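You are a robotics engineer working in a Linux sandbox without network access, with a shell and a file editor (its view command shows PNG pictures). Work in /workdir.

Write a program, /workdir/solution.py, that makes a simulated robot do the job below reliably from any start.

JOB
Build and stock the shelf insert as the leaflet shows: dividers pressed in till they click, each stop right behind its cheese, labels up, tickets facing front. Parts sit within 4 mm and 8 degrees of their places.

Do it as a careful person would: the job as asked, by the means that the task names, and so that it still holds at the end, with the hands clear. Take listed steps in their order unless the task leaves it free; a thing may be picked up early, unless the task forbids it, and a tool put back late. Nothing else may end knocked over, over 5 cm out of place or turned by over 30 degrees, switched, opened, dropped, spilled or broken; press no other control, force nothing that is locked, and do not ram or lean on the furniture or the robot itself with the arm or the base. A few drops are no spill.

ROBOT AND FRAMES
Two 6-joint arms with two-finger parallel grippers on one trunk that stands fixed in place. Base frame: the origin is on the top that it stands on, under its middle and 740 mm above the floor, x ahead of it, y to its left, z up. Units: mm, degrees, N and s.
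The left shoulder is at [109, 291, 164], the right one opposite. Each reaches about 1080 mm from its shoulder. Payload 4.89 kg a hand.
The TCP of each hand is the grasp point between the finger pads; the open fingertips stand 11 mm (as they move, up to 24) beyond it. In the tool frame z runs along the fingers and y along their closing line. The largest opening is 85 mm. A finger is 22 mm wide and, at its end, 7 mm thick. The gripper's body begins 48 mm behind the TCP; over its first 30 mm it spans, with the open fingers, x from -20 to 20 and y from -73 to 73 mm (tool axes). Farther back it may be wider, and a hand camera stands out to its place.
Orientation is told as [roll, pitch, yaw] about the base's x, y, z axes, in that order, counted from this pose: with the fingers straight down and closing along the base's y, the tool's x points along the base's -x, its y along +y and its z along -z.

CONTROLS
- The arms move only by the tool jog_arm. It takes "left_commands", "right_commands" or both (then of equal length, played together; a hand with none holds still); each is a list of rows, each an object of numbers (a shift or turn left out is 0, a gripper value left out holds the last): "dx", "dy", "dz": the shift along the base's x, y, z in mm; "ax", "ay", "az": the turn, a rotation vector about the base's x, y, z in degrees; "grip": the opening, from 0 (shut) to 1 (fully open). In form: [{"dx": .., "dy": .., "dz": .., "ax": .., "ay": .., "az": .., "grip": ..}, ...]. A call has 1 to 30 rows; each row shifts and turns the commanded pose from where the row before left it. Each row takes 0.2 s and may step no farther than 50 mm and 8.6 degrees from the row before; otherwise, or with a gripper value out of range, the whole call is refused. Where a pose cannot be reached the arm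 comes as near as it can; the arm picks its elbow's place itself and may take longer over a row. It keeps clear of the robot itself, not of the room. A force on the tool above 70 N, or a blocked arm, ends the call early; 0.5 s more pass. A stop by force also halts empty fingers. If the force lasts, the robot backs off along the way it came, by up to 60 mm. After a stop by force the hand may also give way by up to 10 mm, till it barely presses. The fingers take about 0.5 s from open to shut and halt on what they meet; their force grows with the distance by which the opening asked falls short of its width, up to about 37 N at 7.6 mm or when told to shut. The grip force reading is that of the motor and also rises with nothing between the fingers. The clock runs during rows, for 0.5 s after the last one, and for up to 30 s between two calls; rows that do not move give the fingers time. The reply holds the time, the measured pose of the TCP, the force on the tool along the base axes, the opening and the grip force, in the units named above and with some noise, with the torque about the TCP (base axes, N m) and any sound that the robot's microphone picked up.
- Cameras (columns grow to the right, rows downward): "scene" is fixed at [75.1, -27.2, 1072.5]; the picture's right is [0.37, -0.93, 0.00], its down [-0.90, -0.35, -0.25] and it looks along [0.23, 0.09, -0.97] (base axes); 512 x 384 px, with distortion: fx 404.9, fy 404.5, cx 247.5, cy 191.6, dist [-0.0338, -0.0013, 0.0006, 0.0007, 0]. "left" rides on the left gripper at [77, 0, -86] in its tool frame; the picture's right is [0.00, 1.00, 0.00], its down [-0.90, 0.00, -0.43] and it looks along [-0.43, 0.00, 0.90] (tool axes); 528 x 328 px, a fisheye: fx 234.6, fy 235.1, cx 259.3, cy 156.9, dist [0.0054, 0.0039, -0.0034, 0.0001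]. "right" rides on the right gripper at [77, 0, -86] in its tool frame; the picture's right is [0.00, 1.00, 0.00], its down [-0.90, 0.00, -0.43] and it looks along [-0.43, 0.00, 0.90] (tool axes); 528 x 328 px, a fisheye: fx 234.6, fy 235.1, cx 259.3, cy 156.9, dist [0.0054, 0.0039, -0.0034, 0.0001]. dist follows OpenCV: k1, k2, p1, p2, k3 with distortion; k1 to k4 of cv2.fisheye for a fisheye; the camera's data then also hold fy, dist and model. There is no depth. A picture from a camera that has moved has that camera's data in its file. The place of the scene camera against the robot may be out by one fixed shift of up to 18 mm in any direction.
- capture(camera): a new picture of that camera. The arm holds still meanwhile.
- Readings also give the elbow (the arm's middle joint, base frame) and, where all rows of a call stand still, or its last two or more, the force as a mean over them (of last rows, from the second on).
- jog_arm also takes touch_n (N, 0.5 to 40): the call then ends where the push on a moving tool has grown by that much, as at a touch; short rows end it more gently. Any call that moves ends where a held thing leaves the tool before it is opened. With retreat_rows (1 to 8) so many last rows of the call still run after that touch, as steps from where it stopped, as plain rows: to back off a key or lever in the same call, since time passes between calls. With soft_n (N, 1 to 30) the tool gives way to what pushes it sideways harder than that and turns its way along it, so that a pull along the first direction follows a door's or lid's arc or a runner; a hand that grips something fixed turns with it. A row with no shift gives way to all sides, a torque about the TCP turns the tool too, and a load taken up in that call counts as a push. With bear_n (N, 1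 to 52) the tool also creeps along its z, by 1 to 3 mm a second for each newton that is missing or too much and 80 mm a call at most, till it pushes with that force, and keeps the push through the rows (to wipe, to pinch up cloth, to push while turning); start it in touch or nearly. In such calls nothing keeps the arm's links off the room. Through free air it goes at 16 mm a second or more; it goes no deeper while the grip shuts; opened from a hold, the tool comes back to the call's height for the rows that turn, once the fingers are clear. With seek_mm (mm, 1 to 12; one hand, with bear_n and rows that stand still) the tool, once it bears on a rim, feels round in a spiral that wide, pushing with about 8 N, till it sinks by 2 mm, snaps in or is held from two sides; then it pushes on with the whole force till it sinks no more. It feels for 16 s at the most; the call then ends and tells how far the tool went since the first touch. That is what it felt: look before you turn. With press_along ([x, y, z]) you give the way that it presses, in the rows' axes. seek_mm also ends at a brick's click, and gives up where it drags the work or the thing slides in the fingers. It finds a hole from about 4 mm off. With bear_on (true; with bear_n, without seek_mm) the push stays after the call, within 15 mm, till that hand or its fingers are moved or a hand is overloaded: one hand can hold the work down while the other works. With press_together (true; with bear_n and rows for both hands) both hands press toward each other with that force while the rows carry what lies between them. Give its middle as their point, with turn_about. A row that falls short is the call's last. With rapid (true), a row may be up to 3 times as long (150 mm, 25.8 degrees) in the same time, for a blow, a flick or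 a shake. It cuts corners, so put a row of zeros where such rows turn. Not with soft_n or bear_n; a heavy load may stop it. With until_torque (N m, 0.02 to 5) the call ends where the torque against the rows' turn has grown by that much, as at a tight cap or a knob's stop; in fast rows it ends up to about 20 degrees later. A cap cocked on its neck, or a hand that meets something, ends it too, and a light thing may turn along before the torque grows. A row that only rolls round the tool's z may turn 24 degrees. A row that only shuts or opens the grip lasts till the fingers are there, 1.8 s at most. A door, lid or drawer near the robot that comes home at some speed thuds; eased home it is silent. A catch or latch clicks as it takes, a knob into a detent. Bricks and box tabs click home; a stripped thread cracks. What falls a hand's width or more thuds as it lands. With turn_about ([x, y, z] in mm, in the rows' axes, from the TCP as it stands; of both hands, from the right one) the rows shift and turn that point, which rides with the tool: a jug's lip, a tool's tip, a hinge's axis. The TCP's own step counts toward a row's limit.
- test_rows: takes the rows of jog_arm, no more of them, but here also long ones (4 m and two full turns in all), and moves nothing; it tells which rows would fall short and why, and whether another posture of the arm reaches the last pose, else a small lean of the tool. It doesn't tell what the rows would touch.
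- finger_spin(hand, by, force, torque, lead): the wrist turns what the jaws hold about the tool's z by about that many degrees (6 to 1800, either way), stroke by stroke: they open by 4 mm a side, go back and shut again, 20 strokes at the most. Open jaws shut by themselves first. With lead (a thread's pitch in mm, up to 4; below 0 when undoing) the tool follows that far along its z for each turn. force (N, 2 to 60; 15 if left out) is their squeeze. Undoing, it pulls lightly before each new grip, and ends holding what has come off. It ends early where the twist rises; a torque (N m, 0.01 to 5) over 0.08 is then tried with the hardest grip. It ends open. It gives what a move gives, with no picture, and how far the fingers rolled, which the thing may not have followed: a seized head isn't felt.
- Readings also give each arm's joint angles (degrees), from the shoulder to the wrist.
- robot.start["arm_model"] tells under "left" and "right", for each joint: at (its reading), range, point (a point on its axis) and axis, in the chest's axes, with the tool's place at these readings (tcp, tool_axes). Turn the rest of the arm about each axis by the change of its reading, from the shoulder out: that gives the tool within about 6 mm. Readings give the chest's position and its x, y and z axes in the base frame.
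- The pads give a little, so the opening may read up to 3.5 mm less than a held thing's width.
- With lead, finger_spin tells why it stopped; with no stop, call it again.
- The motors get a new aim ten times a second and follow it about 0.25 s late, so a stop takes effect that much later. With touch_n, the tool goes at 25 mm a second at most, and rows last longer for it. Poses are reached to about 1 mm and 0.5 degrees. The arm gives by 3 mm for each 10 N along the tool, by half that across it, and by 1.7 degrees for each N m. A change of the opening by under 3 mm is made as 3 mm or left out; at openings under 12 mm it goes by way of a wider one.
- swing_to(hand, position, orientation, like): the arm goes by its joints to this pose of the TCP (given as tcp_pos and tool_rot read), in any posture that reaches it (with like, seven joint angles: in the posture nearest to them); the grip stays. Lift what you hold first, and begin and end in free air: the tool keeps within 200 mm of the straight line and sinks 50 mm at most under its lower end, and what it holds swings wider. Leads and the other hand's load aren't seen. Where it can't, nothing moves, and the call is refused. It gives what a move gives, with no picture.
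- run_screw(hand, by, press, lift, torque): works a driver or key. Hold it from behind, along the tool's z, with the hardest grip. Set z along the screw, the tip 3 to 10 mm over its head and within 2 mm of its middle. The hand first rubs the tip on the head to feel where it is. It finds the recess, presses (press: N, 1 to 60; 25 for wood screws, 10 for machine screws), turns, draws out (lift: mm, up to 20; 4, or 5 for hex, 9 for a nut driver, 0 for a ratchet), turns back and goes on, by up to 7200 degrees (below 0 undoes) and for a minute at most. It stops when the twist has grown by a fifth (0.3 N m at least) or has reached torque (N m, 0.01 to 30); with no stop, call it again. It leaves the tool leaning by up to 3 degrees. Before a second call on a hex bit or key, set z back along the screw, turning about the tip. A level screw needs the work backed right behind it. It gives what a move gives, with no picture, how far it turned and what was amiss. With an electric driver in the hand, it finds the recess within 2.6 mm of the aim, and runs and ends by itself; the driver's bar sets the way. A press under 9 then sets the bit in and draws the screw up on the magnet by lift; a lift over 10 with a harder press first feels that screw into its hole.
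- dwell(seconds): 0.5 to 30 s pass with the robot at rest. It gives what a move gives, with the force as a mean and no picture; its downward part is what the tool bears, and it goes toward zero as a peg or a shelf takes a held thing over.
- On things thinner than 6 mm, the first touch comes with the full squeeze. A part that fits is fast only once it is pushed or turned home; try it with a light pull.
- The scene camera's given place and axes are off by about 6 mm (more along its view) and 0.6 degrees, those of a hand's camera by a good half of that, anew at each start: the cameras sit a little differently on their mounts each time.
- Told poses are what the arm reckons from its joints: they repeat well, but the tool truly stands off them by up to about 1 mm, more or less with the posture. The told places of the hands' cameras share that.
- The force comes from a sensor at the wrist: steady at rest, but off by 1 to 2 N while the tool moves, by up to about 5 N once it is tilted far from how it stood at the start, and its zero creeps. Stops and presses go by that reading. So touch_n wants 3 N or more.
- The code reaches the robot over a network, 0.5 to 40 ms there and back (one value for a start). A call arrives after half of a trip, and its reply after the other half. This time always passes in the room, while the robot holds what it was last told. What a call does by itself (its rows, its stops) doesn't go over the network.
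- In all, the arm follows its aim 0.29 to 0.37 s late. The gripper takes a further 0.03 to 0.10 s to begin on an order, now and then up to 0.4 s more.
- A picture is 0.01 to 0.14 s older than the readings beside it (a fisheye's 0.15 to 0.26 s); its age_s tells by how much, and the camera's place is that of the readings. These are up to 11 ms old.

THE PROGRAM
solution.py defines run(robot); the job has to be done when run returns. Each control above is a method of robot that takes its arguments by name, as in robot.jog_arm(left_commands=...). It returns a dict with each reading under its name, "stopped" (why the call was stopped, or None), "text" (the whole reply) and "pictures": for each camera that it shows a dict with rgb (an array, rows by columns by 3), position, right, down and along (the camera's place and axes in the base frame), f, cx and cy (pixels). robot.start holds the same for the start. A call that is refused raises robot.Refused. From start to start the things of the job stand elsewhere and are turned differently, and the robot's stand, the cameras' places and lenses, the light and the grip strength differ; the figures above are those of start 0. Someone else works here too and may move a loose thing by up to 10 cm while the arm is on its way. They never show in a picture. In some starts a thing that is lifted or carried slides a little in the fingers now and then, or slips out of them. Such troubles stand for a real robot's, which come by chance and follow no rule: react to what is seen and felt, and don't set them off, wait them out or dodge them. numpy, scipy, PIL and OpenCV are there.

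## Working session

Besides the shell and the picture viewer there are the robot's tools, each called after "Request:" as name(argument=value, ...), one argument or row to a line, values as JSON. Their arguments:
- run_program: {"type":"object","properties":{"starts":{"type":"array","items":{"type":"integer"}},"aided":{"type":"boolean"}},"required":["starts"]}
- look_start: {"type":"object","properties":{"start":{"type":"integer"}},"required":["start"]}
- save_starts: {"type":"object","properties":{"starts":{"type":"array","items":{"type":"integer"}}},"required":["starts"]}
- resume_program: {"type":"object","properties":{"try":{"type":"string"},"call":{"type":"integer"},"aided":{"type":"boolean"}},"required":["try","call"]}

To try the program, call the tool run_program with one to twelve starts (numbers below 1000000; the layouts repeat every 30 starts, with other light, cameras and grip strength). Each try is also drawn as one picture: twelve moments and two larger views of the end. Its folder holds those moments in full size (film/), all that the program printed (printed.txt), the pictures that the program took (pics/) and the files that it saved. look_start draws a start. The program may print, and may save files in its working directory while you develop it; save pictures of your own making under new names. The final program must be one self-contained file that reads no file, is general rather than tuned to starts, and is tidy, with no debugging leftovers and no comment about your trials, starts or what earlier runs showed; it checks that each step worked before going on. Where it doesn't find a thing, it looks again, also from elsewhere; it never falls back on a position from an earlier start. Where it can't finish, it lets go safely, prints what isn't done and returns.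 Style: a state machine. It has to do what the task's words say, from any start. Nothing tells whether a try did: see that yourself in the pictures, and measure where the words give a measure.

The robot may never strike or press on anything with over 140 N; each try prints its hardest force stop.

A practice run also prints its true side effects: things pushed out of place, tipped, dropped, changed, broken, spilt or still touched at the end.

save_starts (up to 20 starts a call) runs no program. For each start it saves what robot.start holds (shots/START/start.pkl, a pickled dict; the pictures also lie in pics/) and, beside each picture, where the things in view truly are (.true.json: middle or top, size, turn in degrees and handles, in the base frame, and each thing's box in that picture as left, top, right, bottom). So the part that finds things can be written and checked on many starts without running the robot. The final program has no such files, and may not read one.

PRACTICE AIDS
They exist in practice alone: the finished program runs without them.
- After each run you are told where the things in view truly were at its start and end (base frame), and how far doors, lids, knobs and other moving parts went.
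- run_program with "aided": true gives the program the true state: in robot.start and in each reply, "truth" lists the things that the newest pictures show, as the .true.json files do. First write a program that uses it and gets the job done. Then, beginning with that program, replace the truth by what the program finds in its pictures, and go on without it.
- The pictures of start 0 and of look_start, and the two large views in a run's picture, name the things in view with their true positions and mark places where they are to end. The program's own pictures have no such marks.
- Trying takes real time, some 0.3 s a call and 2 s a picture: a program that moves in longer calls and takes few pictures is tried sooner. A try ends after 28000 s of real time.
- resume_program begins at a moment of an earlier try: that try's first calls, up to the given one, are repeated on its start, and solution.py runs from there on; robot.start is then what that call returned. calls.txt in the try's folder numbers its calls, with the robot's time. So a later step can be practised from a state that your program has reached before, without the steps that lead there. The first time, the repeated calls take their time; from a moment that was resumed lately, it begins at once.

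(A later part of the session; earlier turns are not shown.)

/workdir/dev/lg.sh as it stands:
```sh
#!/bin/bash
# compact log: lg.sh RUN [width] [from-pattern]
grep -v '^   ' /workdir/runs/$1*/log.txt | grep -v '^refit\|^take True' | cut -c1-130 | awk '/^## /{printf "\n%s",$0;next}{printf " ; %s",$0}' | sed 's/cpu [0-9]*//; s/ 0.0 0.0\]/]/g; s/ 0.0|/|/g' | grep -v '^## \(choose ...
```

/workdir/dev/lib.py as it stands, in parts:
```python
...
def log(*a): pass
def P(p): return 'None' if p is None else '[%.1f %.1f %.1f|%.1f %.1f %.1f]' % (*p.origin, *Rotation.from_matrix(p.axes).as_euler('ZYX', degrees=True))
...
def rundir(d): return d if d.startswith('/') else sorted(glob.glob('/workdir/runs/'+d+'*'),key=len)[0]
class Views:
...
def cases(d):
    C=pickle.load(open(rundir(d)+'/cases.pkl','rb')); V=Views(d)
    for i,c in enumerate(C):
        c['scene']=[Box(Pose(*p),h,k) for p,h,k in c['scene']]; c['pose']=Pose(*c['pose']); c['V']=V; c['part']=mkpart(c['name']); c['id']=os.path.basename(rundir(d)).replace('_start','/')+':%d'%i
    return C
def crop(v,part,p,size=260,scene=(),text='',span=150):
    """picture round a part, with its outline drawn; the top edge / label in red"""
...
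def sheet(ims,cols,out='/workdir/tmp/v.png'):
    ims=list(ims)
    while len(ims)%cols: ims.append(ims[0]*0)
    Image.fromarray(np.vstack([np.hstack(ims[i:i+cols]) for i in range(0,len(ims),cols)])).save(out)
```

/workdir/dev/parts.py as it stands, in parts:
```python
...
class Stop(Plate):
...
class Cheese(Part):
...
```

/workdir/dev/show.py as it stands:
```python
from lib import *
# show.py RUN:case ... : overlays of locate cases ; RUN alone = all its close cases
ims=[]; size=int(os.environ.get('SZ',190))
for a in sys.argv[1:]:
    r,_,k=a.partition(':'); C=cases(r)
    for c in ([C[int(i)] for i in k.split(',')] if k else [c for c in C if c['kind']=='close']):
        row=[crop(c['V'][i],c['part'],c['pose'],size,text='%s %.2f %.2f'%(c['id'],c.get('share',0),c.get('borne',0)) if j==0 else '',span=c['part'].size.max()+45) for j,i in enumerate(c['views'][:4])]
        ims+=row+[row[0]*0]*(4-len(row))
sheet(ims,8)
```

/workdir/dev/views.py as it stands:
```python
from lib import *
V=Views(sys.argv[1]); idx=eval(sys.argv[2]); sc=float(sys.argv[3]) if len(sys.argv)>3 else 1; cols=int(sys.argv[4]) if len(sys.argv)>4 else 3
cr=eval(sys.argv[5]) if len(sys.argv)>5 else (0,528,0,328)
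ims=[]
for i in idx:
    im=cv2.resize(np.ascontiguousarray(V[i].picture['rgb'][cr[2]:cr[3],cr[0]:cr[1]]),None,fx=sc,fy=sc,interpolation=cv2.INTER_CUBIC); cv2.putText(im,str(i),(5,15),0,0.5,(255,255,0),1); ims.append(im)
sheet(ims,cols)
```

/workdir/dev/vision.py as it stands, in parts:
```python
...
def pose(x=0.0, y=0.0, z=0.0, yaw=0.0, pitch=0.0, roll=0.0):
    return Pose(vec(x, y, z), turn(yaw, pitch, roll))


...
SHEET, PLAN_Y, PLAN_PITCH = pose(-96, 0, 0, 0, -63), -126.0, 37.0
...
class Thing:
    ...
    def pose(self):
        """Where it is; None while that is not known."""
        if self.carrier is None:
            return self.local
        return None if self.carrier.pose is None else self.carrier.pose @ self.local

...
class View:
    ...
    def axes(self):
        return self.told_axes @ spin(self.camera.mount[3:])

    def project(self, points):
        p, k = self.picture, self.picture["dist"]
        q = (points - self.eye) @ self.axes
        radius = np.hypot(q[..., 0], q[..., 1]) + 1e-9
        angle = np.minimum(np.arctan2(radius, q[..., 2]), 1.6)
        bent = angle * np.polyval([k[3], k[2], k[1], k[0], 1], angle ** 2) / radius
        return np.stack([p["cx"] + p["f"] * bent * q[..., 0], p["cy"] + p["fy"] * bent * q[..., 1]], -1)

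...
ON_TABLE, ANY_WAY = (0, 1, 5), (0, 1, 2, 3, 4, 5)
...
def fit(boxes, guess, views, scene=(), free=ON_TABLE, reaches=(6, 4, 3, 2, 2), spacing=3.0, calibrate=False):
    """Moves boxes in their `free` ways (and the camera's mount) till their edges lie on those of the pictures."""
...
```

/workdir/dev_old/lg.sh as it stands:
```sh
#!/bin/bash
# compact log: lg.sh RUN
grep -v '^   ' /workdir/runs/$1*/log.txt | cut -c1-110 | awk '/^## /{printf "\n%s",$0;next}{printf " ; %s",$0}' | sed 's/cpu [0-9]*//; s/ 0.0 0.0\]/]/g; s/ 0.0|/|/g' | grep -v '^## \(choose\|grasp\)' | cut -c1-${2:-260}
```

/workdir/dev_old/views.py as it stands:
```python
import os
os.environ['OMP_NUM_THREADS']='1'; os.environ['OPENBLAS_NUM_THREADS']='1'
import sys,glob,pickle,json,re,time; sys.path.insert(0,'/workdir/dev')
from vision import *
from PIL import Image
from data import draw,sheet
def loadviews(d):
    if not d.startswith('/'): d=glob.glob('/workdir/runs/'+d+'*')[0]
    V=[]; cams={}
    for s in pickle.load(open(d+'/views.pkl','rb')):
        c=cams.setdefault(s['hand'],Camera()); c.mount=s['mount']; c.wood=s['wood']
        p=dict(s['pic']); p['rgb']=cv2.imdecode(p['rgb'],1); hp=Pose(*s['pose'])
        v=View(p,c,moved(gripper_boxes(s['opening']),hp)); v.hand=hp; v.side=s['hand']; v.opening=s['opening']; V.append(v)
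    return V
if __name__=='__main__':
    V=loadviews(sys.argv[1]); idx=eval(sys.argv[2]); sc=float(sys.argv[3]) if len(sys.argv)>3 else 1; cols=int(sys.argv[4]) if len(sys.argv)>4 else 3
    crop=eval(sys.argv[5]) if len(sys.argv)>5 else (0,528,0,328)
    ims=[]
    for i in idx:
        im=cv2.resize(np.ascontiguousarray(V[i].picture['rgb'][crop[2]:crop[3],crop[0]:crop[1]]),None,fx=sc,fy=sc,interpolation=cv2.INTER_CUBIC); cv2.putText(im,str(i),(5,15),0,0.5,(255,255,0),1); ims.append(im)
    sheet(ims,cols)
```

```bash
cd /workdir; dev/lg.sh 015_start0 300
```

```text
approach divider  ; plan divider right [237.0 108.8 51.9|13.8] steps 0 cost 0.0 width 4.7 [0.0 0.0 45.9|0.0]
grasp divider 
carry divider  ; hold [0.0 -0.8|0.0] 0.97 69
insert divider  ; at [0.5 -0.3 11.7|0.1 -0.1 0.1] ; at [0.4 -0.1 0.1|0.1 -0.1 0.1] ; at [-0.1 -0.0 11.7|-0.4 0.4 -0.1] ; at [-0.5 -0.5 0.8|0.1 0.0 -0.0]
check divider  ; verify divider [1.4 -0.6 2.5|-0.1 -1.5 -0.0] 0.75 364
approach divider  ; plan divider right [226.9 144.9 51.9|13.9] steps 0 cost 0.0 width 4.7 [0.0 0.0 45.9|0.0]
grasp divider 
carry divider  ; hold [-0.0 -0.6 -0.0|0.0] 0.96 69
insert divider  ; at [1.7 0.7 10.9|0.1 0.0 -0.1] ; at [-1.4 -0.7 -0.3|0.1 0.0 -0.1] ; at [0.6 0.2 10.1|0.1 -0.2 -0.0] ; at [-0.1 0.6 1.9|-0.4 0.1 0.5]
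check divider  ; verify divider [0.7 -0.1 2.1|-0.3 -0.4 0.0] 0.9 327
approach divider  ; plan divider right [217.9 181.8 51.9|13.7] steps 0 cost 0.0 width 4.7 [0.0 0.0 45.9|0.0]
grasp divider 
carry divider  ; hold [-0.0 -0.3|0.0] 0.96 67
insert divider  ; at [1.5 0.6 11.1|0.0 -0.2 0.2] ; at [-1.0 -0.5|0.1 0.2 0.1] ; at [1.4 0.3 10.5|0.0 -0.4 -0.3] ; at [-0.6 0.8 9.8|-0.1 0.3 0.1] ; at [-1.0 -1.3 0.6|-0.1 0.5 0.1]
check divider  ; verify divider [0.9 -0.0 2.4|0.1 -0.8 -0.0] 0.9 354
approach divider  ; plan divider right [208.9 218.5 51.9|13.8] steps 0 cost 0.0 width 4.7 [0.0 0.0 45.9|0.0]
grasp divider 
carry divider  ; hold [0.0 -0.7|0.0] 0.96 72
insert divider  ; at [0.4 0.3 1.8|-0.1 -0.1 0.1]
check divider  ; verify divider [1.1 0.5 0.7|-0.2 -1.1 0.0] 0.92 323
approach stop  ; calibrate [295.6 -90.5|-0.1] 0.8536181553150977 [ 0.73  1.61  5.2  -0.12 -0.02 -0.34] ; plan stop left [448.8 166.2 72.9|-73.4] steps 0 cost 0.0 width 6.4 [0.0 0.0 66.9|0.0]
grasp stop 
carry stop  ; hold [0.0 0.6|0.0] 0.76 78
insert stop  ; at [-0.3 -0.2 0.4|-0.4 -0.1 -0.1]
check stop  ; verify stop [0.9 0.6 -1.2|-0.5 -1.0 0.0] 0.91 298
approach stop  ; plan stop left [430.0 231.9 72.9|-73.0] steps 0 cost 0.0 width 6.4 [0.0 0.0 66.9|0.0]
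grasp stop 
carry stop  ; hold [-0.0 0.1|0.0] 0.68 84
insert stop  ; at [0.3 0.1 0.2|0.0 -0.0 0.0]
check stop  ; verify stop [0.6 -0.2 0.3|-0.2 0.5 -0.0] 0.84 312
approach stop  ; plan stop left [410.0 297.6 72.9|-72.8] steps 0 cost 0.0 width 6.4 [0.0 0.0 66.9|0.0]
grasp stop 
carry stop  ; hold [-0.0 0.8|0.0] 0.79 81
insert stop  ; at [0.0 0.5 3.7|-0.4 0.1 -0.2]
check stop  ; verify stop [-0.4 -0.1 -0.0|-0.4 0.5 -0.0] 0.83 307
approach pesto ticket  ; plan pesto ticket left [362.0 281.8 52.0|-72.5] steps 0 cost 0.0 width 3.3 [0.0 0.0 46.0|0.0]
grasp pesto ticket 
carry pesto ticket  ; hold [0.0 0.4|0.0] 0.91 64
insert pesto ticket  ; at [0.9 -0.4 17.0|0.4 0.2 0.1] ; at [-0.5 0.8 5.7|-0.1 -0.2 0.2] ; at [0.1 0.1 0.2|-0.1 0.2 0.1]
check pesto ticket  ; verify pesto ticket [1.6 0.4 -1.0|-1.3 -1.4 0.0] 0.76 184
approach havarti ticket  ; plan havarti ticket left [401.1 152.5 52.0|-73.3] steps 0 cost 0.0 width 3.3 [0.0 0.0 46.0|0.0]
grasp havarti ticket 
carry havarti ticket  ; hold [-0.0 0.4|0.0] 0.9 62
insert havarti ticket  ; at [0.4 0.4 15.5|0.1 0.1 -0.0] ; at [0.2 0.0 14.9|0.1 0.1 -0.0] ; at [-0.2 -0.1 0.6|-0.2 -0.1 0.1]
check havarti ticket  ; verify havarti ticket [0.2 -0.6 -0.8|0.5 -0.9 -0.0] 0.83 194
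approach colby ticket  ; plan colby ticket left [381.6 217.4 52.0|-73.1] steps 0 cost 0.0 width 3.3 [0.0 0.0 46.0|0.0]
grasp colby ticket 
carry colby ticket  ; hold [0.0 0.7 -0.0|0.0] 0.98 63
insert colby ticket  ; at [0.2 0.1 0.3|-0.1 -0.1 -0.1]
check colby ticket  ; verify colby ticket [2.2 0.6 -1.7|-1.8 -2.0 0.0] 0.8 189
approach pesto  ; plan pesto right [200.4 -453.1 48.3|-0.2 30.0 0.0] steps 1 cost 0 width 46.0 [0.0 -10.6 48.3|-90.0 30.0 0.0]
grasp pesto 
put_aside pesto  ; aside [470.0 -600.0|88.6 -0.0 -0.0] [480.3 -600.3 47.4|-1.4 29.9 0.0] ; REAL SLIP pesto
locate pesto  ; guess pesto [446.5 -559.6 35.7|-173.8 -85.7 -177.6] ; case 1 [67, 68, 69, 70] ; located pesto [417.6 -563.3|95.7 -0.0 -0.0] 0.82 717 borne 0.67 marks 0.456
approach pesto  ; plan pesto right [417.6 -563.3 61.1|95.7 -0.0 -0.0] steps 0 cost 0 width 53.0 [0.0 0.0 61.1|0.0]
grasp pesto 
carry pesto 
set_down pesto  ; at [0.1 0.3 7.1|-0.1 0.1 -0.0] ; at [-0.5 -0.2 7.3|-0.1 0.1 -0.0] ; at [0.4 -0.0 7.0|-0.1 0.1 -0.0] ; at [0.4 0.2 7.2|0.4 -0.4 0.2] ; at [-1.0 -0.4 7.1|-0.1 0.1 -0.0] ; at [-0.3 0.1 6.9|-0.1 0.2 -0.0] ; at [1.8 -0.2 7.1|-0.2 -0.6 -0.2] ; at [-0.7 0.2 7.0|0.2 0.1 -0.1]
check pesto  ; verify pesto [0.8 0.2 0.6|0.7 -0.6 -0.0] 0.85 581
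approach havarti  ; plan havarti right [456.6 -190.7 70.1|77.5] steps 0 cost 2 width 53.0 [0.0 0.0 70.1|0.0]
grasp havarti 
carry havarti 
set_down havarti  ; at [-0.1 -0.6 5.3|-0.3 0.2 -0.1]
check havarti  ; verify havarti [0.5 -0.2 0.7|-0.7 0.4 -0.0] 0.9 719
approach colby  ; plan colby right [259.3 -302.0 70.1|56.7] steps 0 cost 2 width 53.0 [0.0 0.0 70.1|0.0]
grasp colby 
carry colby 
set_down colby  ; at [-1.2 -0.2 7.1|-0.4 0.5 0.0] ; at [-1.1 -0.2 6.8|-0.4 0.5 0.0] ; at [0.4 -0.2 7.2|-0.3] ; at [-0.7 -0.5 6.8|-0.4 0.5 0.0] ; at [-0.4 -0.2 6.9|-0.4 0.5 0.0] ; at [-0.7 -0.7 6.8|-0.4 0.5 0.0] ; at [1.0 -0.3 7.1|-0.1 -0.1 -0.0] ; at [-0.3 -0.3 6.8|-0.1 0.2 0.0]
check colby  ; verify colby [1.9 -0.2 0.7|-0.7 -0.8 0.0] 0.84 641
inspect   ; verify divider [-0.4 0.5 1.9|-0.0 0.1 -0.0] 0.9 505 ; verify divider [-0.7 0.3 -1.4|-0.2 1.1 0.0] 0.78 442 ; verify divider [-0.5 0.4 1.6|0.1 0.1 0.0] 0.84 393 ; verify divider [-0.5 0.5 1.3|0.3 0.5 0.0] 0.92 455 ; verify stop [0.9 3.3 1.9|0.2 -1.0 -0.0] 0.61 470
locate stop  ; guess stop [295.5 -158.5 18.3|90.3 3.7 1.4] ; case 3 [93, 94, 95, 96] ; located stop [298.1 -155.2 8.4|-89.7 -0.0 -0.0] 0.85 259 borne 0.29 marks 0.259
inspect   ; verify divider [-0.3 0.3 1.1|0.1 -0.3 -0.0] 0.93 532 ; verify divider [0.6 0.2 -0.5|-0.3 -1.4 -0.0] 0.79 459 ; verify divider [-0.3 0.6 1.2|0.1 -0.0 0.0] 0.81 318 ; verify divider [-0.6 0.8 0.9|0.4 0.4 0.0] 0.92 453 ; verify stop [-2.3 3.3 1.7|0.8 1.4 0.0] 0.65 464
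locate stop  ; guess stop [290.0 -156.1 6.9|96.0 1.1 10.8] ; case 5 [104, 105, 106, 107] ; located stop [298.0 -155.4 8.4|-89.7 -0.0 -0.0] 0.79 254 borne 0.27 marks 0.22
inspect   ; verify divider [-0.0 0.5 1.6|0.1 -0.4 -0.0] 0.92 535 ; verify divider [0.6 0.2 0.6|-0.2 -1.0 -0.0] 0.79 462 ; verify divider [-0.3 0.5 1.7|0.2 0.1 0.0] 0.8 336 ; verify divider [-0.2 0.7 1.1|0.4 0.3 0.0] 0.9 454 ; verify stop [-2.0 3.4 1.9|0.5 1.3 0.0] 0.63 467
locate stop  ; guess stop [240.5 -157.5 64.4|91.4 -5.3 90.6] ; case 7 [115, 116, 117, 118] ; located stop [299.6 -155.8 75.5|89.3 -1.3 -174.5] 0.56 236 borne 0.19 marks 0.202
approach stop 
nudge stop  ; drag [299.5 -155.8 99.9|90.0] [38.  0.  0.]
locate stop  ; guess stop [297.8 -141.3 82.8|-92.5 -22.7 177.2] ; case 9 [123, 124, 125, 126] ; located stop [296.1 -155.7 75.5|89.6 -1.5 179.9] 0.64 247 borne 0.22 marks 0.258
approach stop 
nudge stop 
stow stop 
```

```bash
cd /workdir; L=runs/015_start0/log.txt; n=$(grep -n '^## set_down pesto' $L | cut -d: -f1); sed -n "$((n-14)),$((n+12))p" $L | cut -c1-260; n=$(grep -n '^## set_down colby' $L | cut -d: -f1); sed -n "$((n)),$((n+7))p" $L | cut -c1-260;  dev/lg.sh 015_start12 300 | grep 'set_down\|check\|inspect\|locate'
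```

```text
   jog r 3 {'touch_n': 10} [417.5 -563.4 96.6|96.2 0.0 0.0] w 71.3 0.0 F [0.0, -0.3, -0.1] t 604.6 
   look 72 r
refit pesto [0.2 0.5 0.0|0.4 0.0 0.0] 0.79 165
## grasp pesto cpu 38
   jog r 4 {'touch_n': 8} [417.7 -562.9 60.0|96.7 0.0 0.0] w 71.3 0.1 F [0.0, -0.2, 0.2] t 607.3 
   jog r 3  [417.7 -562.9 60.1|96.7 0.0 0.0] w 53.3 35.9 F [-0.3, 0.2, 0.9] t 609.4 
take True 53.3
   jog r 3  [417.5 -562.9 75.3|96.7 0.0 0.0] w 53.3 35.7 F [0.0, 0.1, -1.8] t 610.8 
   jog r 4  [417.6 -562.8 155.6|96.7 0.0 0.0] w 53.3 36.3 F [0.1, 0.0, -2.3] t 612.3 
## carry pesto cpu 38
   jog r 16  [269.9 -154.7 155.6|-0.3 0.1 0.0] w 52.7 36.7 F [0.0, -0.9, -1.5] t 616.2 
   jog r 3  [270.1 -154.7 152.0|-0.2 0.1 0.0] w 52.7 36.4 F [0.7, 0.4, -2.2] t 617.5 
   look 73 r
refit deck [-0.7 0.6 0.0|0.3 0.0 0.0] 0.69 1089
## set_down pesto cpu 38
   jog r 4  [269.6 -154.0 146.3|-0.2 0.1 0.0] w 52.7 36.1 F [0.8, 0.0, -2.4] t 619.2 
   jog r 26 {'touch_n': 5} [269.8 -153.7 85.2|-0.2 0.1 0.0] w 52.7 36.5 F [0.6, -0.6, -1.9] t 624.2 stopped in row 23 (right hand): the force on the tool changed by as much as was asked; the commanded pose now lies on the row's line, as far along as the tool g
at [0.1 0.3 7.1|-0.1 0.1 -0.0]
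   jog r 4  [270.9 -154.3 89.2|-0.2 0.1 0.0] w 52.7 36.2 F [0.5, -0.3, -2.1] t 625.7 
   jog r 7 {'touch_n': 5} [271.2 -154.2 85.4|-0.2 0.1 0.0] w 52.7 36.3 F [0.2, -0.8, -1.4] t 627.0 stopped in row 4 (right hand): the force on the tool changed by as much as was asked; the commanded pose now lies on the row's line, as far along as the tool got
at [-0.5 -0.2 7.3|-0.1 0.1 -0.0]
   jog r 4  [267.8 -154.5 89.2|-0.2 0.1 0.0] w 52.7 36.6 F [0.6, -0.6, -2.0] t 628.5 
   jog r 7 {'touch_n': 5} [268.1 -154.0 85.1|-0.2 0.1 0.0] w 52.7 36.3 F [0.0, 0.7, -1.9] t 629.9 stopped in row 4 (right hand): the force on the tool changed by as much as was asked; the commanded pose now lies on the row's line, as far along as the tool got
at [0.4 -0.0 7.0|-0.1 0.1 -0.0]
   jog r 4  [269.5 -152.1 88.8|0.3 -0.4 0.2] w 52.7 36.3 F [0.1, -0.6, -3.0] t 631.4 
   jog r 7 {'touch_n': 5} [269.5 -152.0 85.3|0.3 -0.4 0.2] w 52.7 36.1 F [0.5, -0.6, -2.1] t 632.7 stopped in row 4 (right hand): the force on the tool changed by as much as was asked; the commanded pose now lies on the row's line, as far along as the tool got
at [0.4 0.2 7.2|0.4 -0.4 0.2]
## set_down colby cpu 40
   jog r 4  [281.2 -27.3 158.7|-0.9 0.6 -0.0] w 52.7 36.7 F [0.3, -1.0, -3.2] t 714.9 
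   jog r 24 {'touch_n': 5} [281.2 -27.5 95.8|-0.9 0.7 0.0] w 52.7 36.3 F [0.2, 0.4, -0.8] t 720.4 
at [-1.2 -0.2 7.1|-0.4 0.5 0.0]
   jog r 4  [283.3 -27.5 100.6|-0.9 0.6 -0.0] w 52.7 36.5 F [0.0, -0.5, -3.6] t 721.9 
   jog r 5 {'touch_n': 5} [283.3 -27.5 95.5|-0.9 0.7 0.0] w 52.7 36.5 F [0.1, -0.8, 0.2] t 723.6 
at [-1.1 -0.2 6.8|-0.4 0.5 0.0]
   jog r 4  [280.5 -27.7 101.0|-0.8 0.3 0.1] w 52.7 35.9 F [2.4, 0.6, -3.3] t 725.1 
check divider  ; verify divider [-0.5 -0.9 3.0|-0.2 -0.4 0.0] 0.69 340
locate divider  ; guess divider [76.5 349.8 35.0|168.9 14.5 28.7] ; case 1 [14, 15, 16, 17] ; located divider [66.3 422.8 41.4|-159.7 -2.9 -143.3] 0.28 270 borne 0.13 marks 0.107 ; guess divider [95.9 320.0 67.5|34.4 23.2 -19.4] ; case 2 [18, 14, 15, 16, 17] ; located divider [88.1 366.2 33.5|-17
check divider  ; verify divider [0.1 -0.4 2.9|-0.2 -0.1 0.0] 0.89 343
check divider  ; verify divider [-0.2 -0.0 2.6|-0.3 -0.7 0.0] 0.87 337
check divider  ; verify divider [-0.1 0.1 2.2|-0.0 0.1 -0.0] 0.92 336
check stop  ; verify stop [1.1 0.3 -0.8|0.4 -0.5 -0.0] 0.88 304
check stop  ; verify stop [-0.0 -0.8 0.9|0.3 0.6 0.0] 0.86 307
check stop  ; verify stop [0.2 -0.7 1.1|0.4 0.1 -0.0] 0.86 305
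check pesto ticket  ; verify pesto ticket [1.2 -1.4 2.1|1.7 0.7 0.0] 0.81 198
check havarti ticket  ; verify havarti ticket [-0.9 -0.6 1.4|0.3 1.7 0.0] 0.82 198
check colby ticket  ; verify colby ticket [0.6 -1.4 4.7|2.0 2.9 0.1] 0.74 199
locate colby ticket  ; guess colby ticket [268.9 20.3 17.6|90.1 5.2 1.4] ; case 5 [77, 78, 79, 80] ; located colby ticket [268.0 21.8 7.0|-89.6 -0.2 -2.7] 0.82 246 borne 0.31 marks 0.104
set_down pesto  ; at [0.2 -0.2 0.1|-0.4 0.0 -0.2]
check pesto  ; verify pesto [1.0 -0.4 -0.4|0.6 -0.5 -0.0] 0.87 573
set_down havarti  ; at [1.6 -0.8 5.5|0.2 -0.4 0.2]
check havarti  ; verify havarti [2.0 -0.8 0.7|0.2 0.1 -0.0] 0.89 713
set_down colby  ; at [0.6 -0.6 4.9|0.2 -0.0 0.2]
check colby  ; verify colby [1.0 -0.7 1.0|0.1 -0.7 -0.0] 0.85 646
inspect   ; verify divider [-0.8 0.7 2.5|-0.3 0.7 -0.0] 0.9 491 ; verify divider [0.3 0.3 0.5|-0.3 -0.3 -0.0] 0.67 451 ; verify divider [0.2 0.6 1.7|-0.0 -0.1 -0.0] 0.84 318 ; verify divider [0.6 0.6 1.5|0.1 -0.0 -0.0] 0.89 452 ; verify stop [1.9 -0.3 1.5|-0.4 -1.3 0.0] 0.81 407 ; verify stop [1.
```

```bash
cd /workdir; grep -n "def on_set_down" -A32 dev_old/job.py | head -70; grep -n "def verify" -A22 dev_old/job.py
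```

```text
371:    def on_set_down(self):
372-        self.lower(self.deck.pose @ self.part.target)
373-        self.part.put(self.part.target, self.deck)
374-        return State.CHECK
375-
376-    def on_check(self):
377-        part = self.part
378-        self.rise(self.arm.aim.origin[2] + 60)
379-        view = self.arm.look()
380-        self.refit(self.deck, [view])
381-        match = fit(part.boxes, part.pose, [view], self.scene(part), spacing=1.5)
382-        log("check", part.name, P(~part.pose @ match.pose), round(match.share, 2), match.count)
383-        return State.CHOOSE
384-
385-    def on_recover(self):
386-        part, arm = self.part, self.arm
387-        log("LOST", part.name, P(arm.pose))
388-        print("LOST", part.name, P(arm.pose))
389-        part.put(*self.origin)
390-        self.rise(200)
391-        a, b = part.pose.origin * vec(1, 1, 0), arm.aim.origin * vec(1, 1, 0)
392-        views = self.tour([Pose(a + f * (b - a) + 240 * UP, turn(arm.aim.yaw + yaw)) for f, yaw in ((1, 0), (0.66, 60), (0.33, -40), (0, 0))])
393-        match = fit(part.boxes, part.pose, views, self.scene(part), spacing=1.5)
394-        log("back", P(~part.pose @ match.pose), match.share)
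395-        if isinstance(part, Cheese):
396-            self.find(part)
397-        elif match.share < 0.55:
398-            raise Stuck(f"the {part.name} fell")
399-        return State.APPROACH
400-
401-    def on_inspect(self):
402-        self.rise()
403-        views = self.tour([self.deck.pose @ pose(0, 0, 200, yaw) for yaw in (-60, 60)])
```

```bash
cd /workdir/dev; grep -n -A6 '^## carry \(pesto\|havarti\|colby\) cpu' ../runs/015_start0/log.txt ../runs/015_start12/log.txt | grep 'look' | cut -c1-80; python3 views.py 015_start0 "[73,79,85]" 1 3
```

```text
../runs/015_start0/log.txt-536-   look 73 r
../runs/015_start0/log.txt-593-   look 78 r
../runs/015_start0/log.txt-628-   look 83 r
../runs/015_start12/log.txt-567-   look 83 l
../runs/015_start12/log.txt-610-   look 88 r
../runs/015_start12/log.txt-646-   look 93 r
```

View /workdir/tmp/v.png

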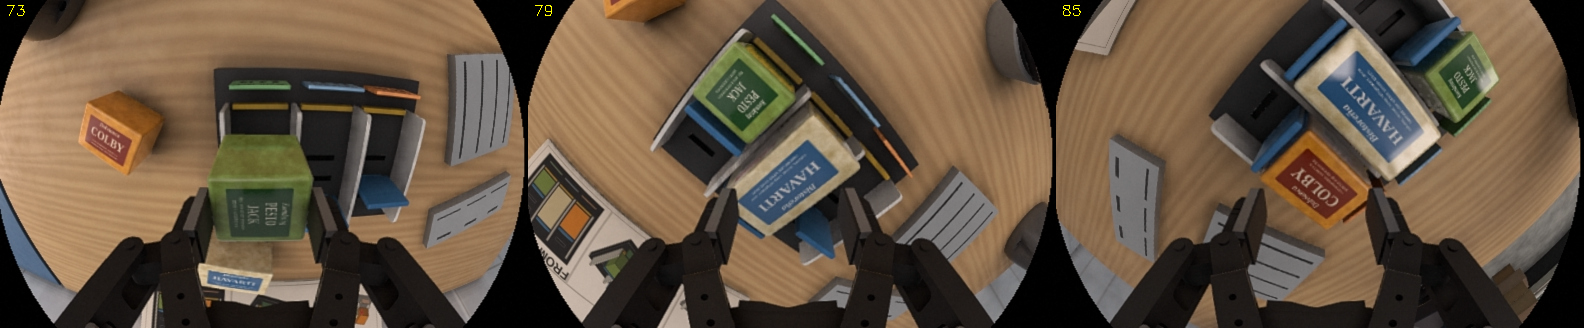

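```bash
cd /workdir/dev; cat > t11.py <<'E'
from lib import *
for r,items in (('015_start0',((73,'pesto',60.1),(78,'havarti',70.1),(83,'colby',70.1))),('015_start12',((83,'pesto',61.1),(88,'havarti',70.1),(93,'colby',70.1)))):
    V=Views(r)
    for i,n,z in items:
        v=V[i]; c=Cheese(n); p=v.hand@pose(z=-z)
        for free in ((0,2),(0,2,4),(0,1,2,4)):
            m=fit(c.boxes,p,[v],[],free,reaches=(12,9,6,4,3,2,2),spacing=1.5)
            print(r,n,free,P(~p@m.pose),round(m.share,2),m.count)
E
python3 t11.py
```

```text
015_start0 pesto (0, 2) [1.1 0.0 -8.0|0.0 0.0 0.0] 0.69 282
015_start0 pesto (0, 2, 4) [-1.4 -0.0 -6.6|0.0 1.4 0.0] 0.72 280
015_start0 pesto (0, 1, 2, 4) [-1.9 -0.8 -5.9|-0.0 1.4 0.0] 0.72 280
015_start0 havarti (0, 2) [-0.1 0.0 1.2|0.0 0.0 0.0] 0.71 290
015_start0 havarti (0, 2, 4) [-2.8 0.0 3.3|0.0 1.6 0.0] 0.62 286
015_start0 havarti (0, 1, 2, 4) [0.1 -0.7 0.8|0.0 -0.1 0.0] 0.86 290
015_start0 colby (0, 2) [-1.3 -0.0 -6.8|0.0 0.0 0.0] 0.64 345
015_start0 colby (0, 2, 4) [-1.8 0.0 -6.7|0.0 1.0 0.0] 0.69 345
015_start0 colby (0, 1, 2, 4) [2.1 -0.6 -7.7|0.0 -2.2 -0.0] 0.86 361
015_start12 pesto (0, 2) [2.4 -0.0 -5.2|0.0 0.0 0.0] 0.59 282
015_start12 pesto (0, 2, 4) [-0.8 -0.0 -3.5|0.0 1.7 0.0] 0.62 280
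015_start12 pesto (0, 1, 2, 4) [-0.9 -0.1 -3.2|-0.0 1.7 0.0] 0.62 280
015_start12 havarti (0, 2) [0.8 0.0 -0.1|0.0 0.0 0.0] 0.74 292
015_start12 havarti (0, 2, 4) [0.1 -0.0 0.2|-0.0 0.4 -0.0] 0.75 289
015_start12 havarti (0, 1, 2, 4) [-0.0 0.4 0.5|-0.0 0.4 -0.0] 0.76 288
015_start12 colby (0, 2) [-1.3 -0.0 -0.1|0.0 0.0 0.0] 0.85 341
015_start12 colby (0, 2, 4) [-4.1 0.0 0.7|-0.0 1.6 -0.0] 0.75 339
015_start12 colby (0, 1, 2, 4) [-1.0 0.2 -0.1|0.0 -0.5 0.0] 0.82 340
```

```bash
cd /workdir/dev; cat > t12.py <<'E'
from lib import *
V=Views('015_start12')
lp=None
j=[l for l in open(rundir('015_start12')+'/log.txt') if l.startswith('spot leaflet')][0]
n=[float(x) for x in re.findall(r'-?\d+\.?\d*',j)]
S=pose(n[0],n[1],0,n[3])@SHEET
ims=[]
for i in (2,):
    v=V[i]
    u,w=np.meshgrid(np.linspace(210,-210,840),np.linspace(297,0,594))
    pts=S.origin+np.stack([w,u,0*u],-1)@S.axes.T
    px=v.project(pts).astype(np.float32)
    ims.append(cv2.remap(np.ascontiguousarray(v.picture['rgb']),px[...,0],px[...,1],cv2.INTER_CUBIC))
sheet(ims,1)
E
python3 t12.py; ls ../start0/pics
```

```text
000_left.json
000_left.png
000_right.json
000_right.png
000_scene.json
000_scene.png
```

View /workdir/start0/pics/000_right.png

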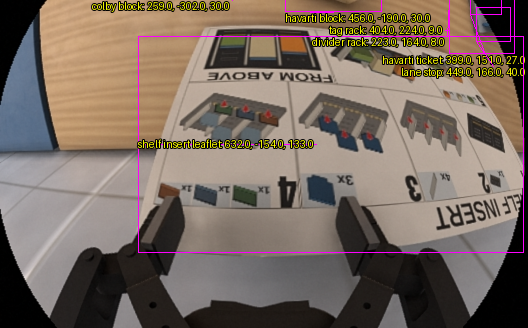

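View /workdir/tmp/v.png

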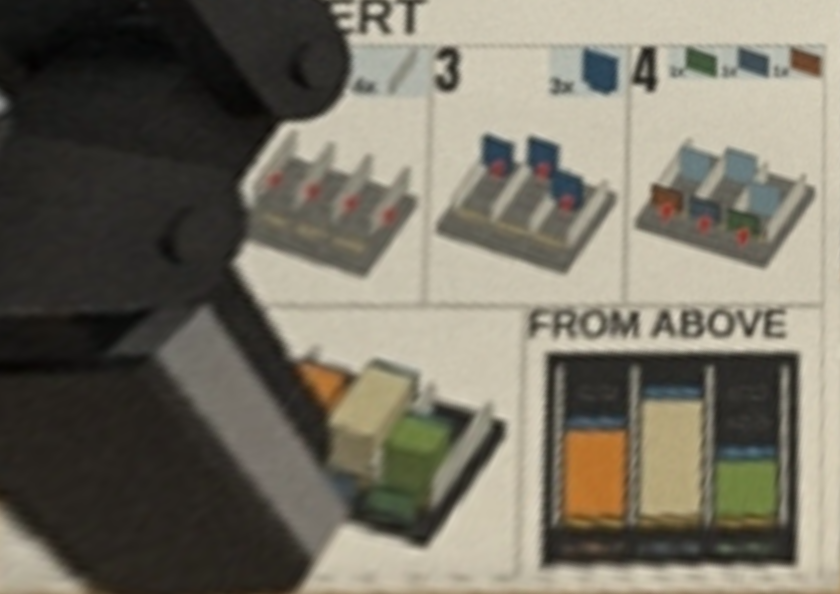

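```bash
cd /workdir/dev; grep -n -A14 '^## inspect' ../runs/015_start0/log.txt | grep 'look\|refit' | head -5; SZ=300 python3 - <<'E'
from lib import *
C=cases('015_start0'); c=C[3]
V=c['V']
ims=[crop(V[i],c['part'],pose(296,-154.5,6.5,-90.5),330,span=110) for i in (86,87,88)]+[crop(V[i],c['part'],c['pose'],330,span=110) for i in c['views'][:3]]
sheet(ims,3)
E
```

```text
669-   look 86 r
671-   look 87 r
673-   look 88 r
674-refit deck [-0.2 0.3 0.0|-0.1 0.0 0.0] 0.71 4630
711-   look 97 r
```

View /workdir/tmp/v.png

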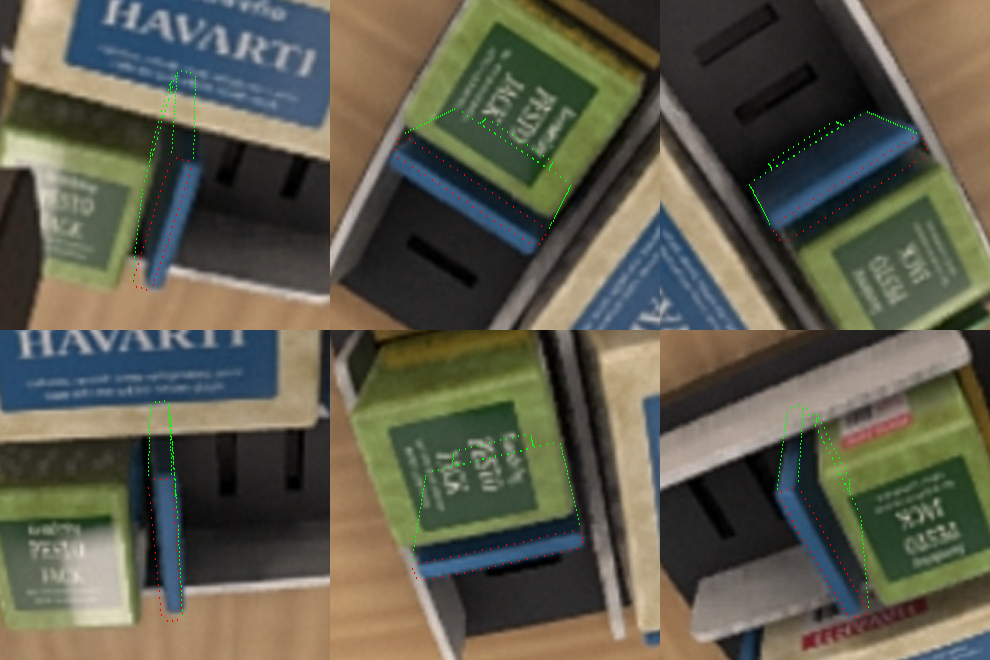

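```bash
cd /workdir/dev; grep 'spot deck\|calibrate' ../runs/015_start0/log.txt; grep 'refit deck' ../runs/015_start0/log.txt | cut -c11-45 | tr '\n' ' '; ls ../runs/015_start0/ ; python3 - <<'E'
from lib import *
C=cases('015_start0'); c=C[3]
V=c['V']
d=[b for b in c['scene'] if b.colour=='deck'][0]; print(P(d.pose))
views=[V[i] for i in (86,87,88)]
st=Stop(); 
deck=d.pose@pose(z=-9)
for free in ((0,1,2,4,5),ANY_WAY,(2,3,4),(1,2,3,4)):
    p=deck@pose(4,-64,6.5,-90)
    m=fit(st.boxes,p,views,c['scene'],free,spacing=1.5); print(free,P(~p@m.pose),m.share,m.count)
E
```

```text
spot deck [294.6 -88.6 0.0|0.0 0.0 0.0] 0.88 4180
calibrate [294.2 -90.0 0.0|0.1 0.0 0.0] 0.8591294728995504 [ 0.02 -0.81 -2.73  0.01 -0.03  0.04]
calibrate [295.6 -90.5 0.0|-0.1 0.0 0.0] 0.8536181553150977 [ 0.73  1.61  5.2  -0.12 -0.02 -0.34]
 [-0.0 1.0 0.0|-0.1 0.0 0.0] 0.62 9  [0.1 -0.5 0.0|0.1 0.0 0.0] 0.78 14  [-0.2 -0.5 0.0|-0.1 0.0 0.0] 0.7 9  [0.6 -0.1 0.0|0.0 0.0 0.0] 0.85 18  [-0.0 -0.6 0.0|-0.0 0.0 0.0] 0.8 1  [0.3 -0.0 0.0|-0.1 0.0 0.0] 0.81 2  [-0.3 -0.9 0.0|0.1 0.0 0.0] 0.88 1  [0.6 0.8 0.0|-0.2 0.0 0.0] 0.82 19  [-0.4 0.1 0.0|0.0 0.0 0.0] 0.83 89  [-0.6 0.1 0.0|0.0 0.0 0.0] 0.75 20  [0.6 -0.2 0.0|0.0 0.0 0.0] 0.86 10  [-0.1 -0.0 0.0|-0.2 0.0 0.0] 0.86   [0.6 -0.2 0.0|0.2 0.0 0.0] 0.83 71  [-0.5 0.1 0.0|-0.2 0.0 0.0] 0.81 2  [-0.8 0.7 0.0|0.2 0.0 0.0] 0.79 10  [0.7 -0.2 0.0|0.1 0.0 0.0] 0.72 18  [-0.4 -0.3 0.0|-0.2 0.0 0.0] 0.84   [0.1 0.2 0.0|-0.0 0.0 0.0] 0.79 20  [0.3 0.0 0.0|0.0 0.0 0.0] 0.79 769  [0.1 -0.5 0.0|-0.2 0.0 0.0] 0.74 2  [-0.0 -0.6 0.0|0.5 0.0 0.0] 0.0 32  [-0.7 0.6 0.0|0.3 0.0 0.0] 0.69 10  [-0.6 -0.2 0.0|-0.3 0.0 0.0] 0.69   [-0.5 -0.1 0.0|0.1 0.0 0.0] 0.75 1  [0.8 -0.4 0.0|-0.4 0.0 0.0] 0.7 27  [-0.4 -0.6 0.0|0.1 0.0 0.0] 0.76 1  [-0.9 0.2 0.0|0.4 0.0 0.0] 0.65 26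  [-0.2 0.3 0.0|-0.1 0.0 0.0] 0.71 4  [-0.0 0.3 0.0|0.0 0.0 0.0] 0.7 687  [-0.1 -0.4 0.0|-0.0 0.0 0.0] 0.71   [0.1 0.5 0.0|0.1 0.0 0.0] 0.71 686  [0.0 -0.5 0.0|-0.1 0.0 0.0] 0.71 4  [0.1 0.4 0.0|0.1 0.0 0.0] 0.7 6857  [-0.1 -0.1 0.0|0.0 0.0 0.0] 0.74 6 calls.txt
cases.pkl
film
film.png
log.txt
pics
printed.txt
solution.py
views.pkl
[292.5 -90.8 9.0|-0.3 0.0 0.0]
(0, 1, 2, 4, 5) [-0.1 3.4 1.8|0.3 -0.3 -0.0] 0.6335726888927753 470
(0, 1, 2, 3, 4, 5) [-0.1 1.0 1.6|0.3 -0.2 -2.1] 0.79159517460078 447
(2, 3, 4) [-0.0 0.0 1.5|0.0 -0.3 -2.9] 0.7632741976834149 432
(1, 2, 3, 4) [-0.0 1.1 1.6|0.0 -0.3 -2.0] 0.7897748064444414 444
```

```bash
cd /workdir/dev; for r in 014_start2 014_start7 015_start14 015_start26 015_start12; do echo $r; grep '^located' ../runs/$r/log.txt | cut -c9-110 | awk '{printf "%s | ", $0} END{print ""}' | sed 's/divider//g; s/marks [-0-9.]*//g; s/borne//g' | cut -c1-1300; done; python3 - <<'E'
from lib import *
ims=[]
for r in ('014_start2','015_start14','015_start12'):
    C=[c for c in cases(r) if c['kind']=='close' and c['share']>0.42 and c['borne']>0.1]
    print(r,[c['id'] for c in C])
E
```

```text
014_start2
 [354.5 -251.0 2.4|-1.4 -0.0 90.0] 0.93 560  0.81  |  [329.8 -279.5 2.4|-1.4 -0.0 90.0] 0.96 685  0.85  |  [327.1 -253.5 2.4|-4.0 -0.0 90.0] 0.91 649  0.8  |  [302.3 -281.9 2.4|-4.0 -0.0 90.0] 0.96 685  0.85  |  [326.6 -194.8 2.3|0.0 0.0 90.0] 0.0 0  0.0  |  [336.1 -189.9 5.1|4.3 -2.5 85.1] 0.0 0  0.0  |  [335.5 -248.2 9.8|179.9 0.1 14.5] 0.7 467  0.06  |  [322.3 -130.8 2.3|0.0 0.0 90.0] 0.0 0  0.0  |  [199.4 63.9 15.3|19.7 -0.1 91.4] 0.63 395  0.14  |  [215.5 -15.3 14.5|-158.0 0.4 87.6] 0.56 572  0.34  |  [198.3 27.4 15.3|-158.1 0.1 -91.3] 0.52 615  0.32  |  [221.6 -48.3 14.8|-157.7 0.7 84.0] 0.55 655  0.46  |  [221.6 -48.5 14.9|-157.8 0.7 83.4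] 0.53 655  0.45  |  [221.4 -48.5 14.4|22.2 -0.5 -82.4] 0.52 654  0.44  |  [221.5 -48.3 14.7|22.2 -0.7 -82.6] 0.52 656  0.44  | 
014_start7
 [243.6 69.8 7.4|-20.2 0.0 -0.0] 0.83 375  0.19  |  [346.5 -157.5 5.1|-64.0 -2.5 89.2] 0.0 0  0.0  |  [345.4 -236.0 13.0|180.0 4.9 0.7] 0.74 339  0.01  |  [46.6 -428.4 15.0|-25.7 21.2 73.1] 0.07 607  0.0  |  [47.1 -430.3 6.5|-28.1 5.8 78.1] 0.06 639  0.01  |  [56.4 -423.9 8.5|-41.9 5.9 66.4] 0.11 534  0.02  |  [256.8 105.7 7.2|-20.3 0.1 -0.3] 0.87 349  0.08  | 
015_start14
 [305.6 -187.9 8.7|122.2 3.7 92.2] 0.0 0  0.0  |  [293.4 -175.6 10.4|-119.2 -2.8 -92.1] 0.23 23  0.0  |  [46.3 -458.3 40.6|146.9 -27.1 89.1] 0.11 542  0.02  |  [57.5 -421.4 11.9|-36.2 18.8 71.5] 0.11 545  0.0  |  [60.0 -465.9 42.4|-172.7 -37.2 92.0] 0.07 649  0.01  |  [650.2 -398.8 8.4|-6.4 -2.3 94.4] 0.93 160  0.14  | 
015_start26
 [295.7 -166.2 5.3|55.4 0.9 81.7] 0.0 0  0.0  |  [312.7 -185.0 8.5|-79.7 2.9 88.3] 0.21 48  0.0  |  [59.4 -424.0 20.4|-37.6 12.5 68.0] 0.16 510  0.03  |  [51.1 391.8 17.0|-51.5 -4.5 68.0] 0.32 107  0.05  |  [31.0 402.8 3.0|-50.2 3.3 44.8] 0.27 90  0.04  |  [713.8 -47.4 29.6|-176.4 4.1 124.1] 0.49 216  0.09  | 
015_start12
 [66.3 422.8 41.4|-159.7 -2.9 -143.3] 0.28 270  0.13  |  [88.1 366.2 33.5|-170.7 5.3 31.7] 0.3 509  0.13  |  [236.9 163.5 7.4|5.5 -0.0 -0.0] 0.84 395  0.17  | colby ticket [268.0 21.8 7.0|-89.6 -0.2 -2.7] 0.82 246  0.31  | 
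014_start2 ['014/2:1', '014/2:3', '014/2:5', '014/2:7', '014/2:14', '014/2:16', '014/2:18', '014/2:20', '014/2:22', '014/2:24', '014/2:26']
015_start14 ['015/14:8']
015_start12 ['015/12:3', '015/12:5']
```

```bash
cd /workdir/dev; SZ=190 python3 show.py 014_start2:11,14,16,20 015_start14:8 015_start12:3 014_start7:3 015_start26:8
```

```text
(no output)
```

View /workdir/tmp/v.png

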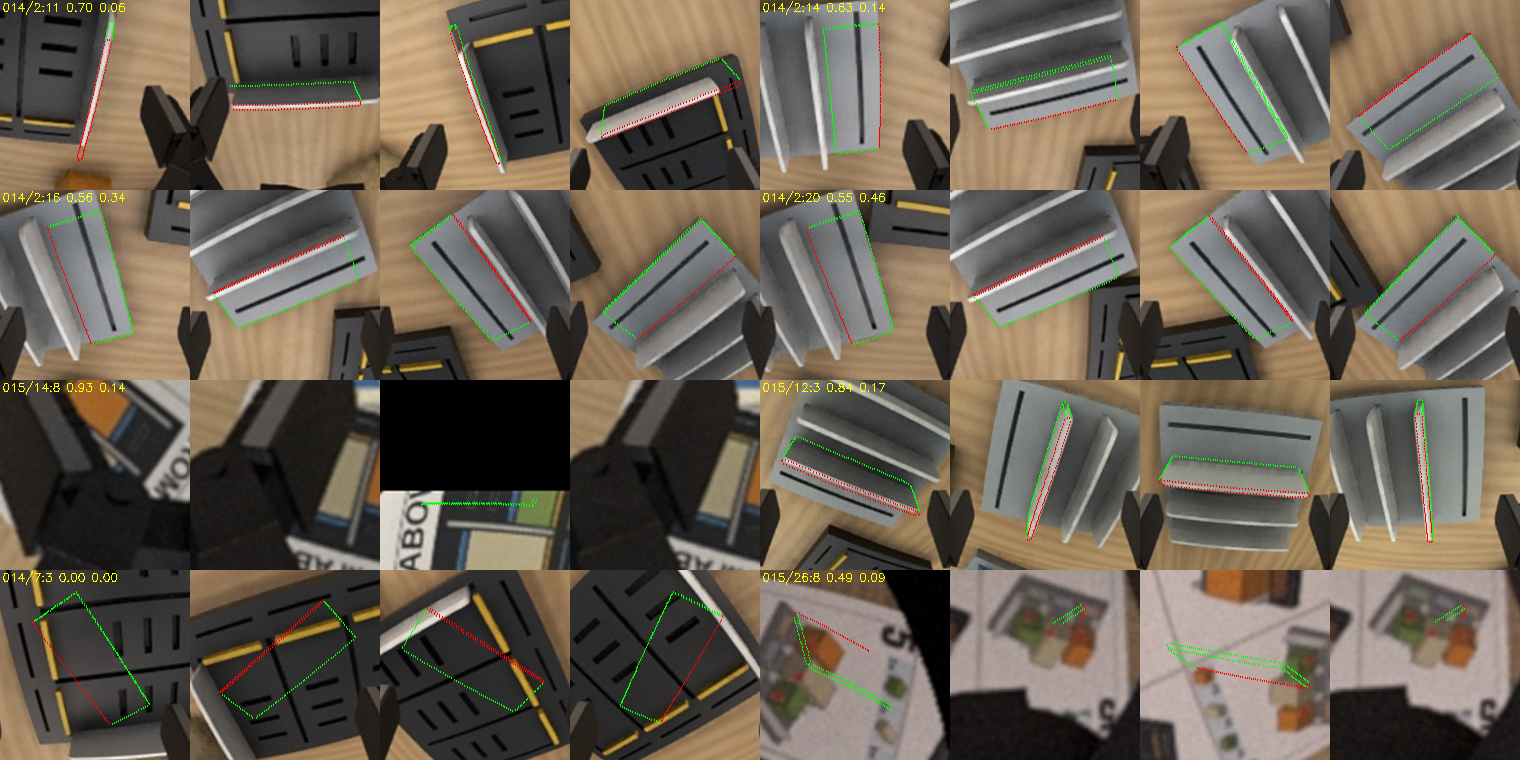

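```bash
cd /workdir; dev/lg.sh 015_start12 1200 | head -16 | sed 's/guess divider [^;]*;//g; s/case [^;]*;//g' | cut -c1-420; ls -la --time-style=full-iso runs/015_*/{solution.py,log.txt} | awk '{print $7,$9}'; grep '^## stow' runs/015_*/log.txt
```

```text
approach divider  ; plan divider right [240.3 124.8 51.9|5.4] steps 0 cost 0.0 width 4.7 [0.0 0.0 45.9|0.0]
grasp divider 
carry divider  ; hold [0.0 0.1 -0.0|0.0] 0.99 76
insert divider  ; at [-0.1 0.0 0.6|0.1 0.1 -0.1]
check divider  ; verify divider [-0.5 -0.9 3.0|-0.2 -0.4 0.0] 0.69 340
approach divider  ; plan divider right [236.1 162.9 51.9|5.4] steps 0 cost 0.0 width 4.7 [0.0 0.0 45.9|0.0]
grasp divider  ; REAL SLIP divider
locate divider  ;   located divider [66.3 422.8 41.4|-159.7 -2.9 -143.3] 0.28 270 borne 0.13 marks 0.107 ;   located divider [88.1 366.2 33.5|-170.7 5.3 31.7] 0.3 509 borne 0.13 marks 0.248 ;   located divider [236.9 163.5 7.4|5.5 -0.0 -0.0] 0.84 395 borne 0.17 marks 0.78
approach divider  ; plan divider right [236.9 163.5 53.3|5.5 -0.0 -0.0] steps 0 cost 0.0 width 4.7 [0.0 0.0 45.9|0.0]
grasp divider 
carry divider  ; hold [-0.0 0.1|0.0] 0.81 75
insert divider  ; at [1.0 0.5 12.3|0.1 -0.1 0.1] ; at [-0.4 0.2 1.4|0.1 0.1 0.1] ; at [-0.1 -0.0 10.9|0.1 -0.0 -0.4] ; at [0.0 -0.2 11.5|0.1 -0.0 0.1] ; at [0.2 0.2 10.8|0.1 -0.2 0.1] ; at [-0.2 0.0 10.9|-0.3 0.1 -0.3] ; at [0.6 0.2 10.2|0.1 -0.1 0.2] ; at [-0.0 -0.6 10.4|0.1 -0.2 0.1] ; at [-0.4 0.5 11.0|0.1 0.6 -0.1] ; at [-0.9 -0.3 11.8|0.2 0.1 0.1] ; at [1.6 -0.1 9.9|-0.2 -0.5 0.0] ; at [-0.7 0.2 11.6|-0.2 0.3 0.
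check divider  ; verify divider [0.1 -0.4 2.9|-0.2 -0.1 0.0] 0.89 343
approach divider  ; plan divider right [232.7 200.5 51.9|5.4] steps 0 cost 0.0 width 4.7 [0.0 0.0 45.9|0.0]
grasp divider 
21:41:29.835582852 runs/015_start0/log.txt
21:26:58.814089909 runs/015_start0/solution.py
21:38:34.245229714 runs/015_start12/log.txt
21:27:02.286441873 runs/015_start12/solution.py
21:31:14.169211152 runs/015_start14/log.txt
21:27:05.474756283 runs/015_start14/solution.py
21:31:04.125210729 runs/015_start26/log.txt
21:27:05.581030929 runs/015_start26/solution.py
runs/015_start0/log.txt:## stow stop cpu 77
runs/015_start12/log.txt:## stow  cpu 53
runs/015_start14/log.txt:## stow divider cpu 69
runs/015_start26/log.txt:## stow divider cpu 63
```

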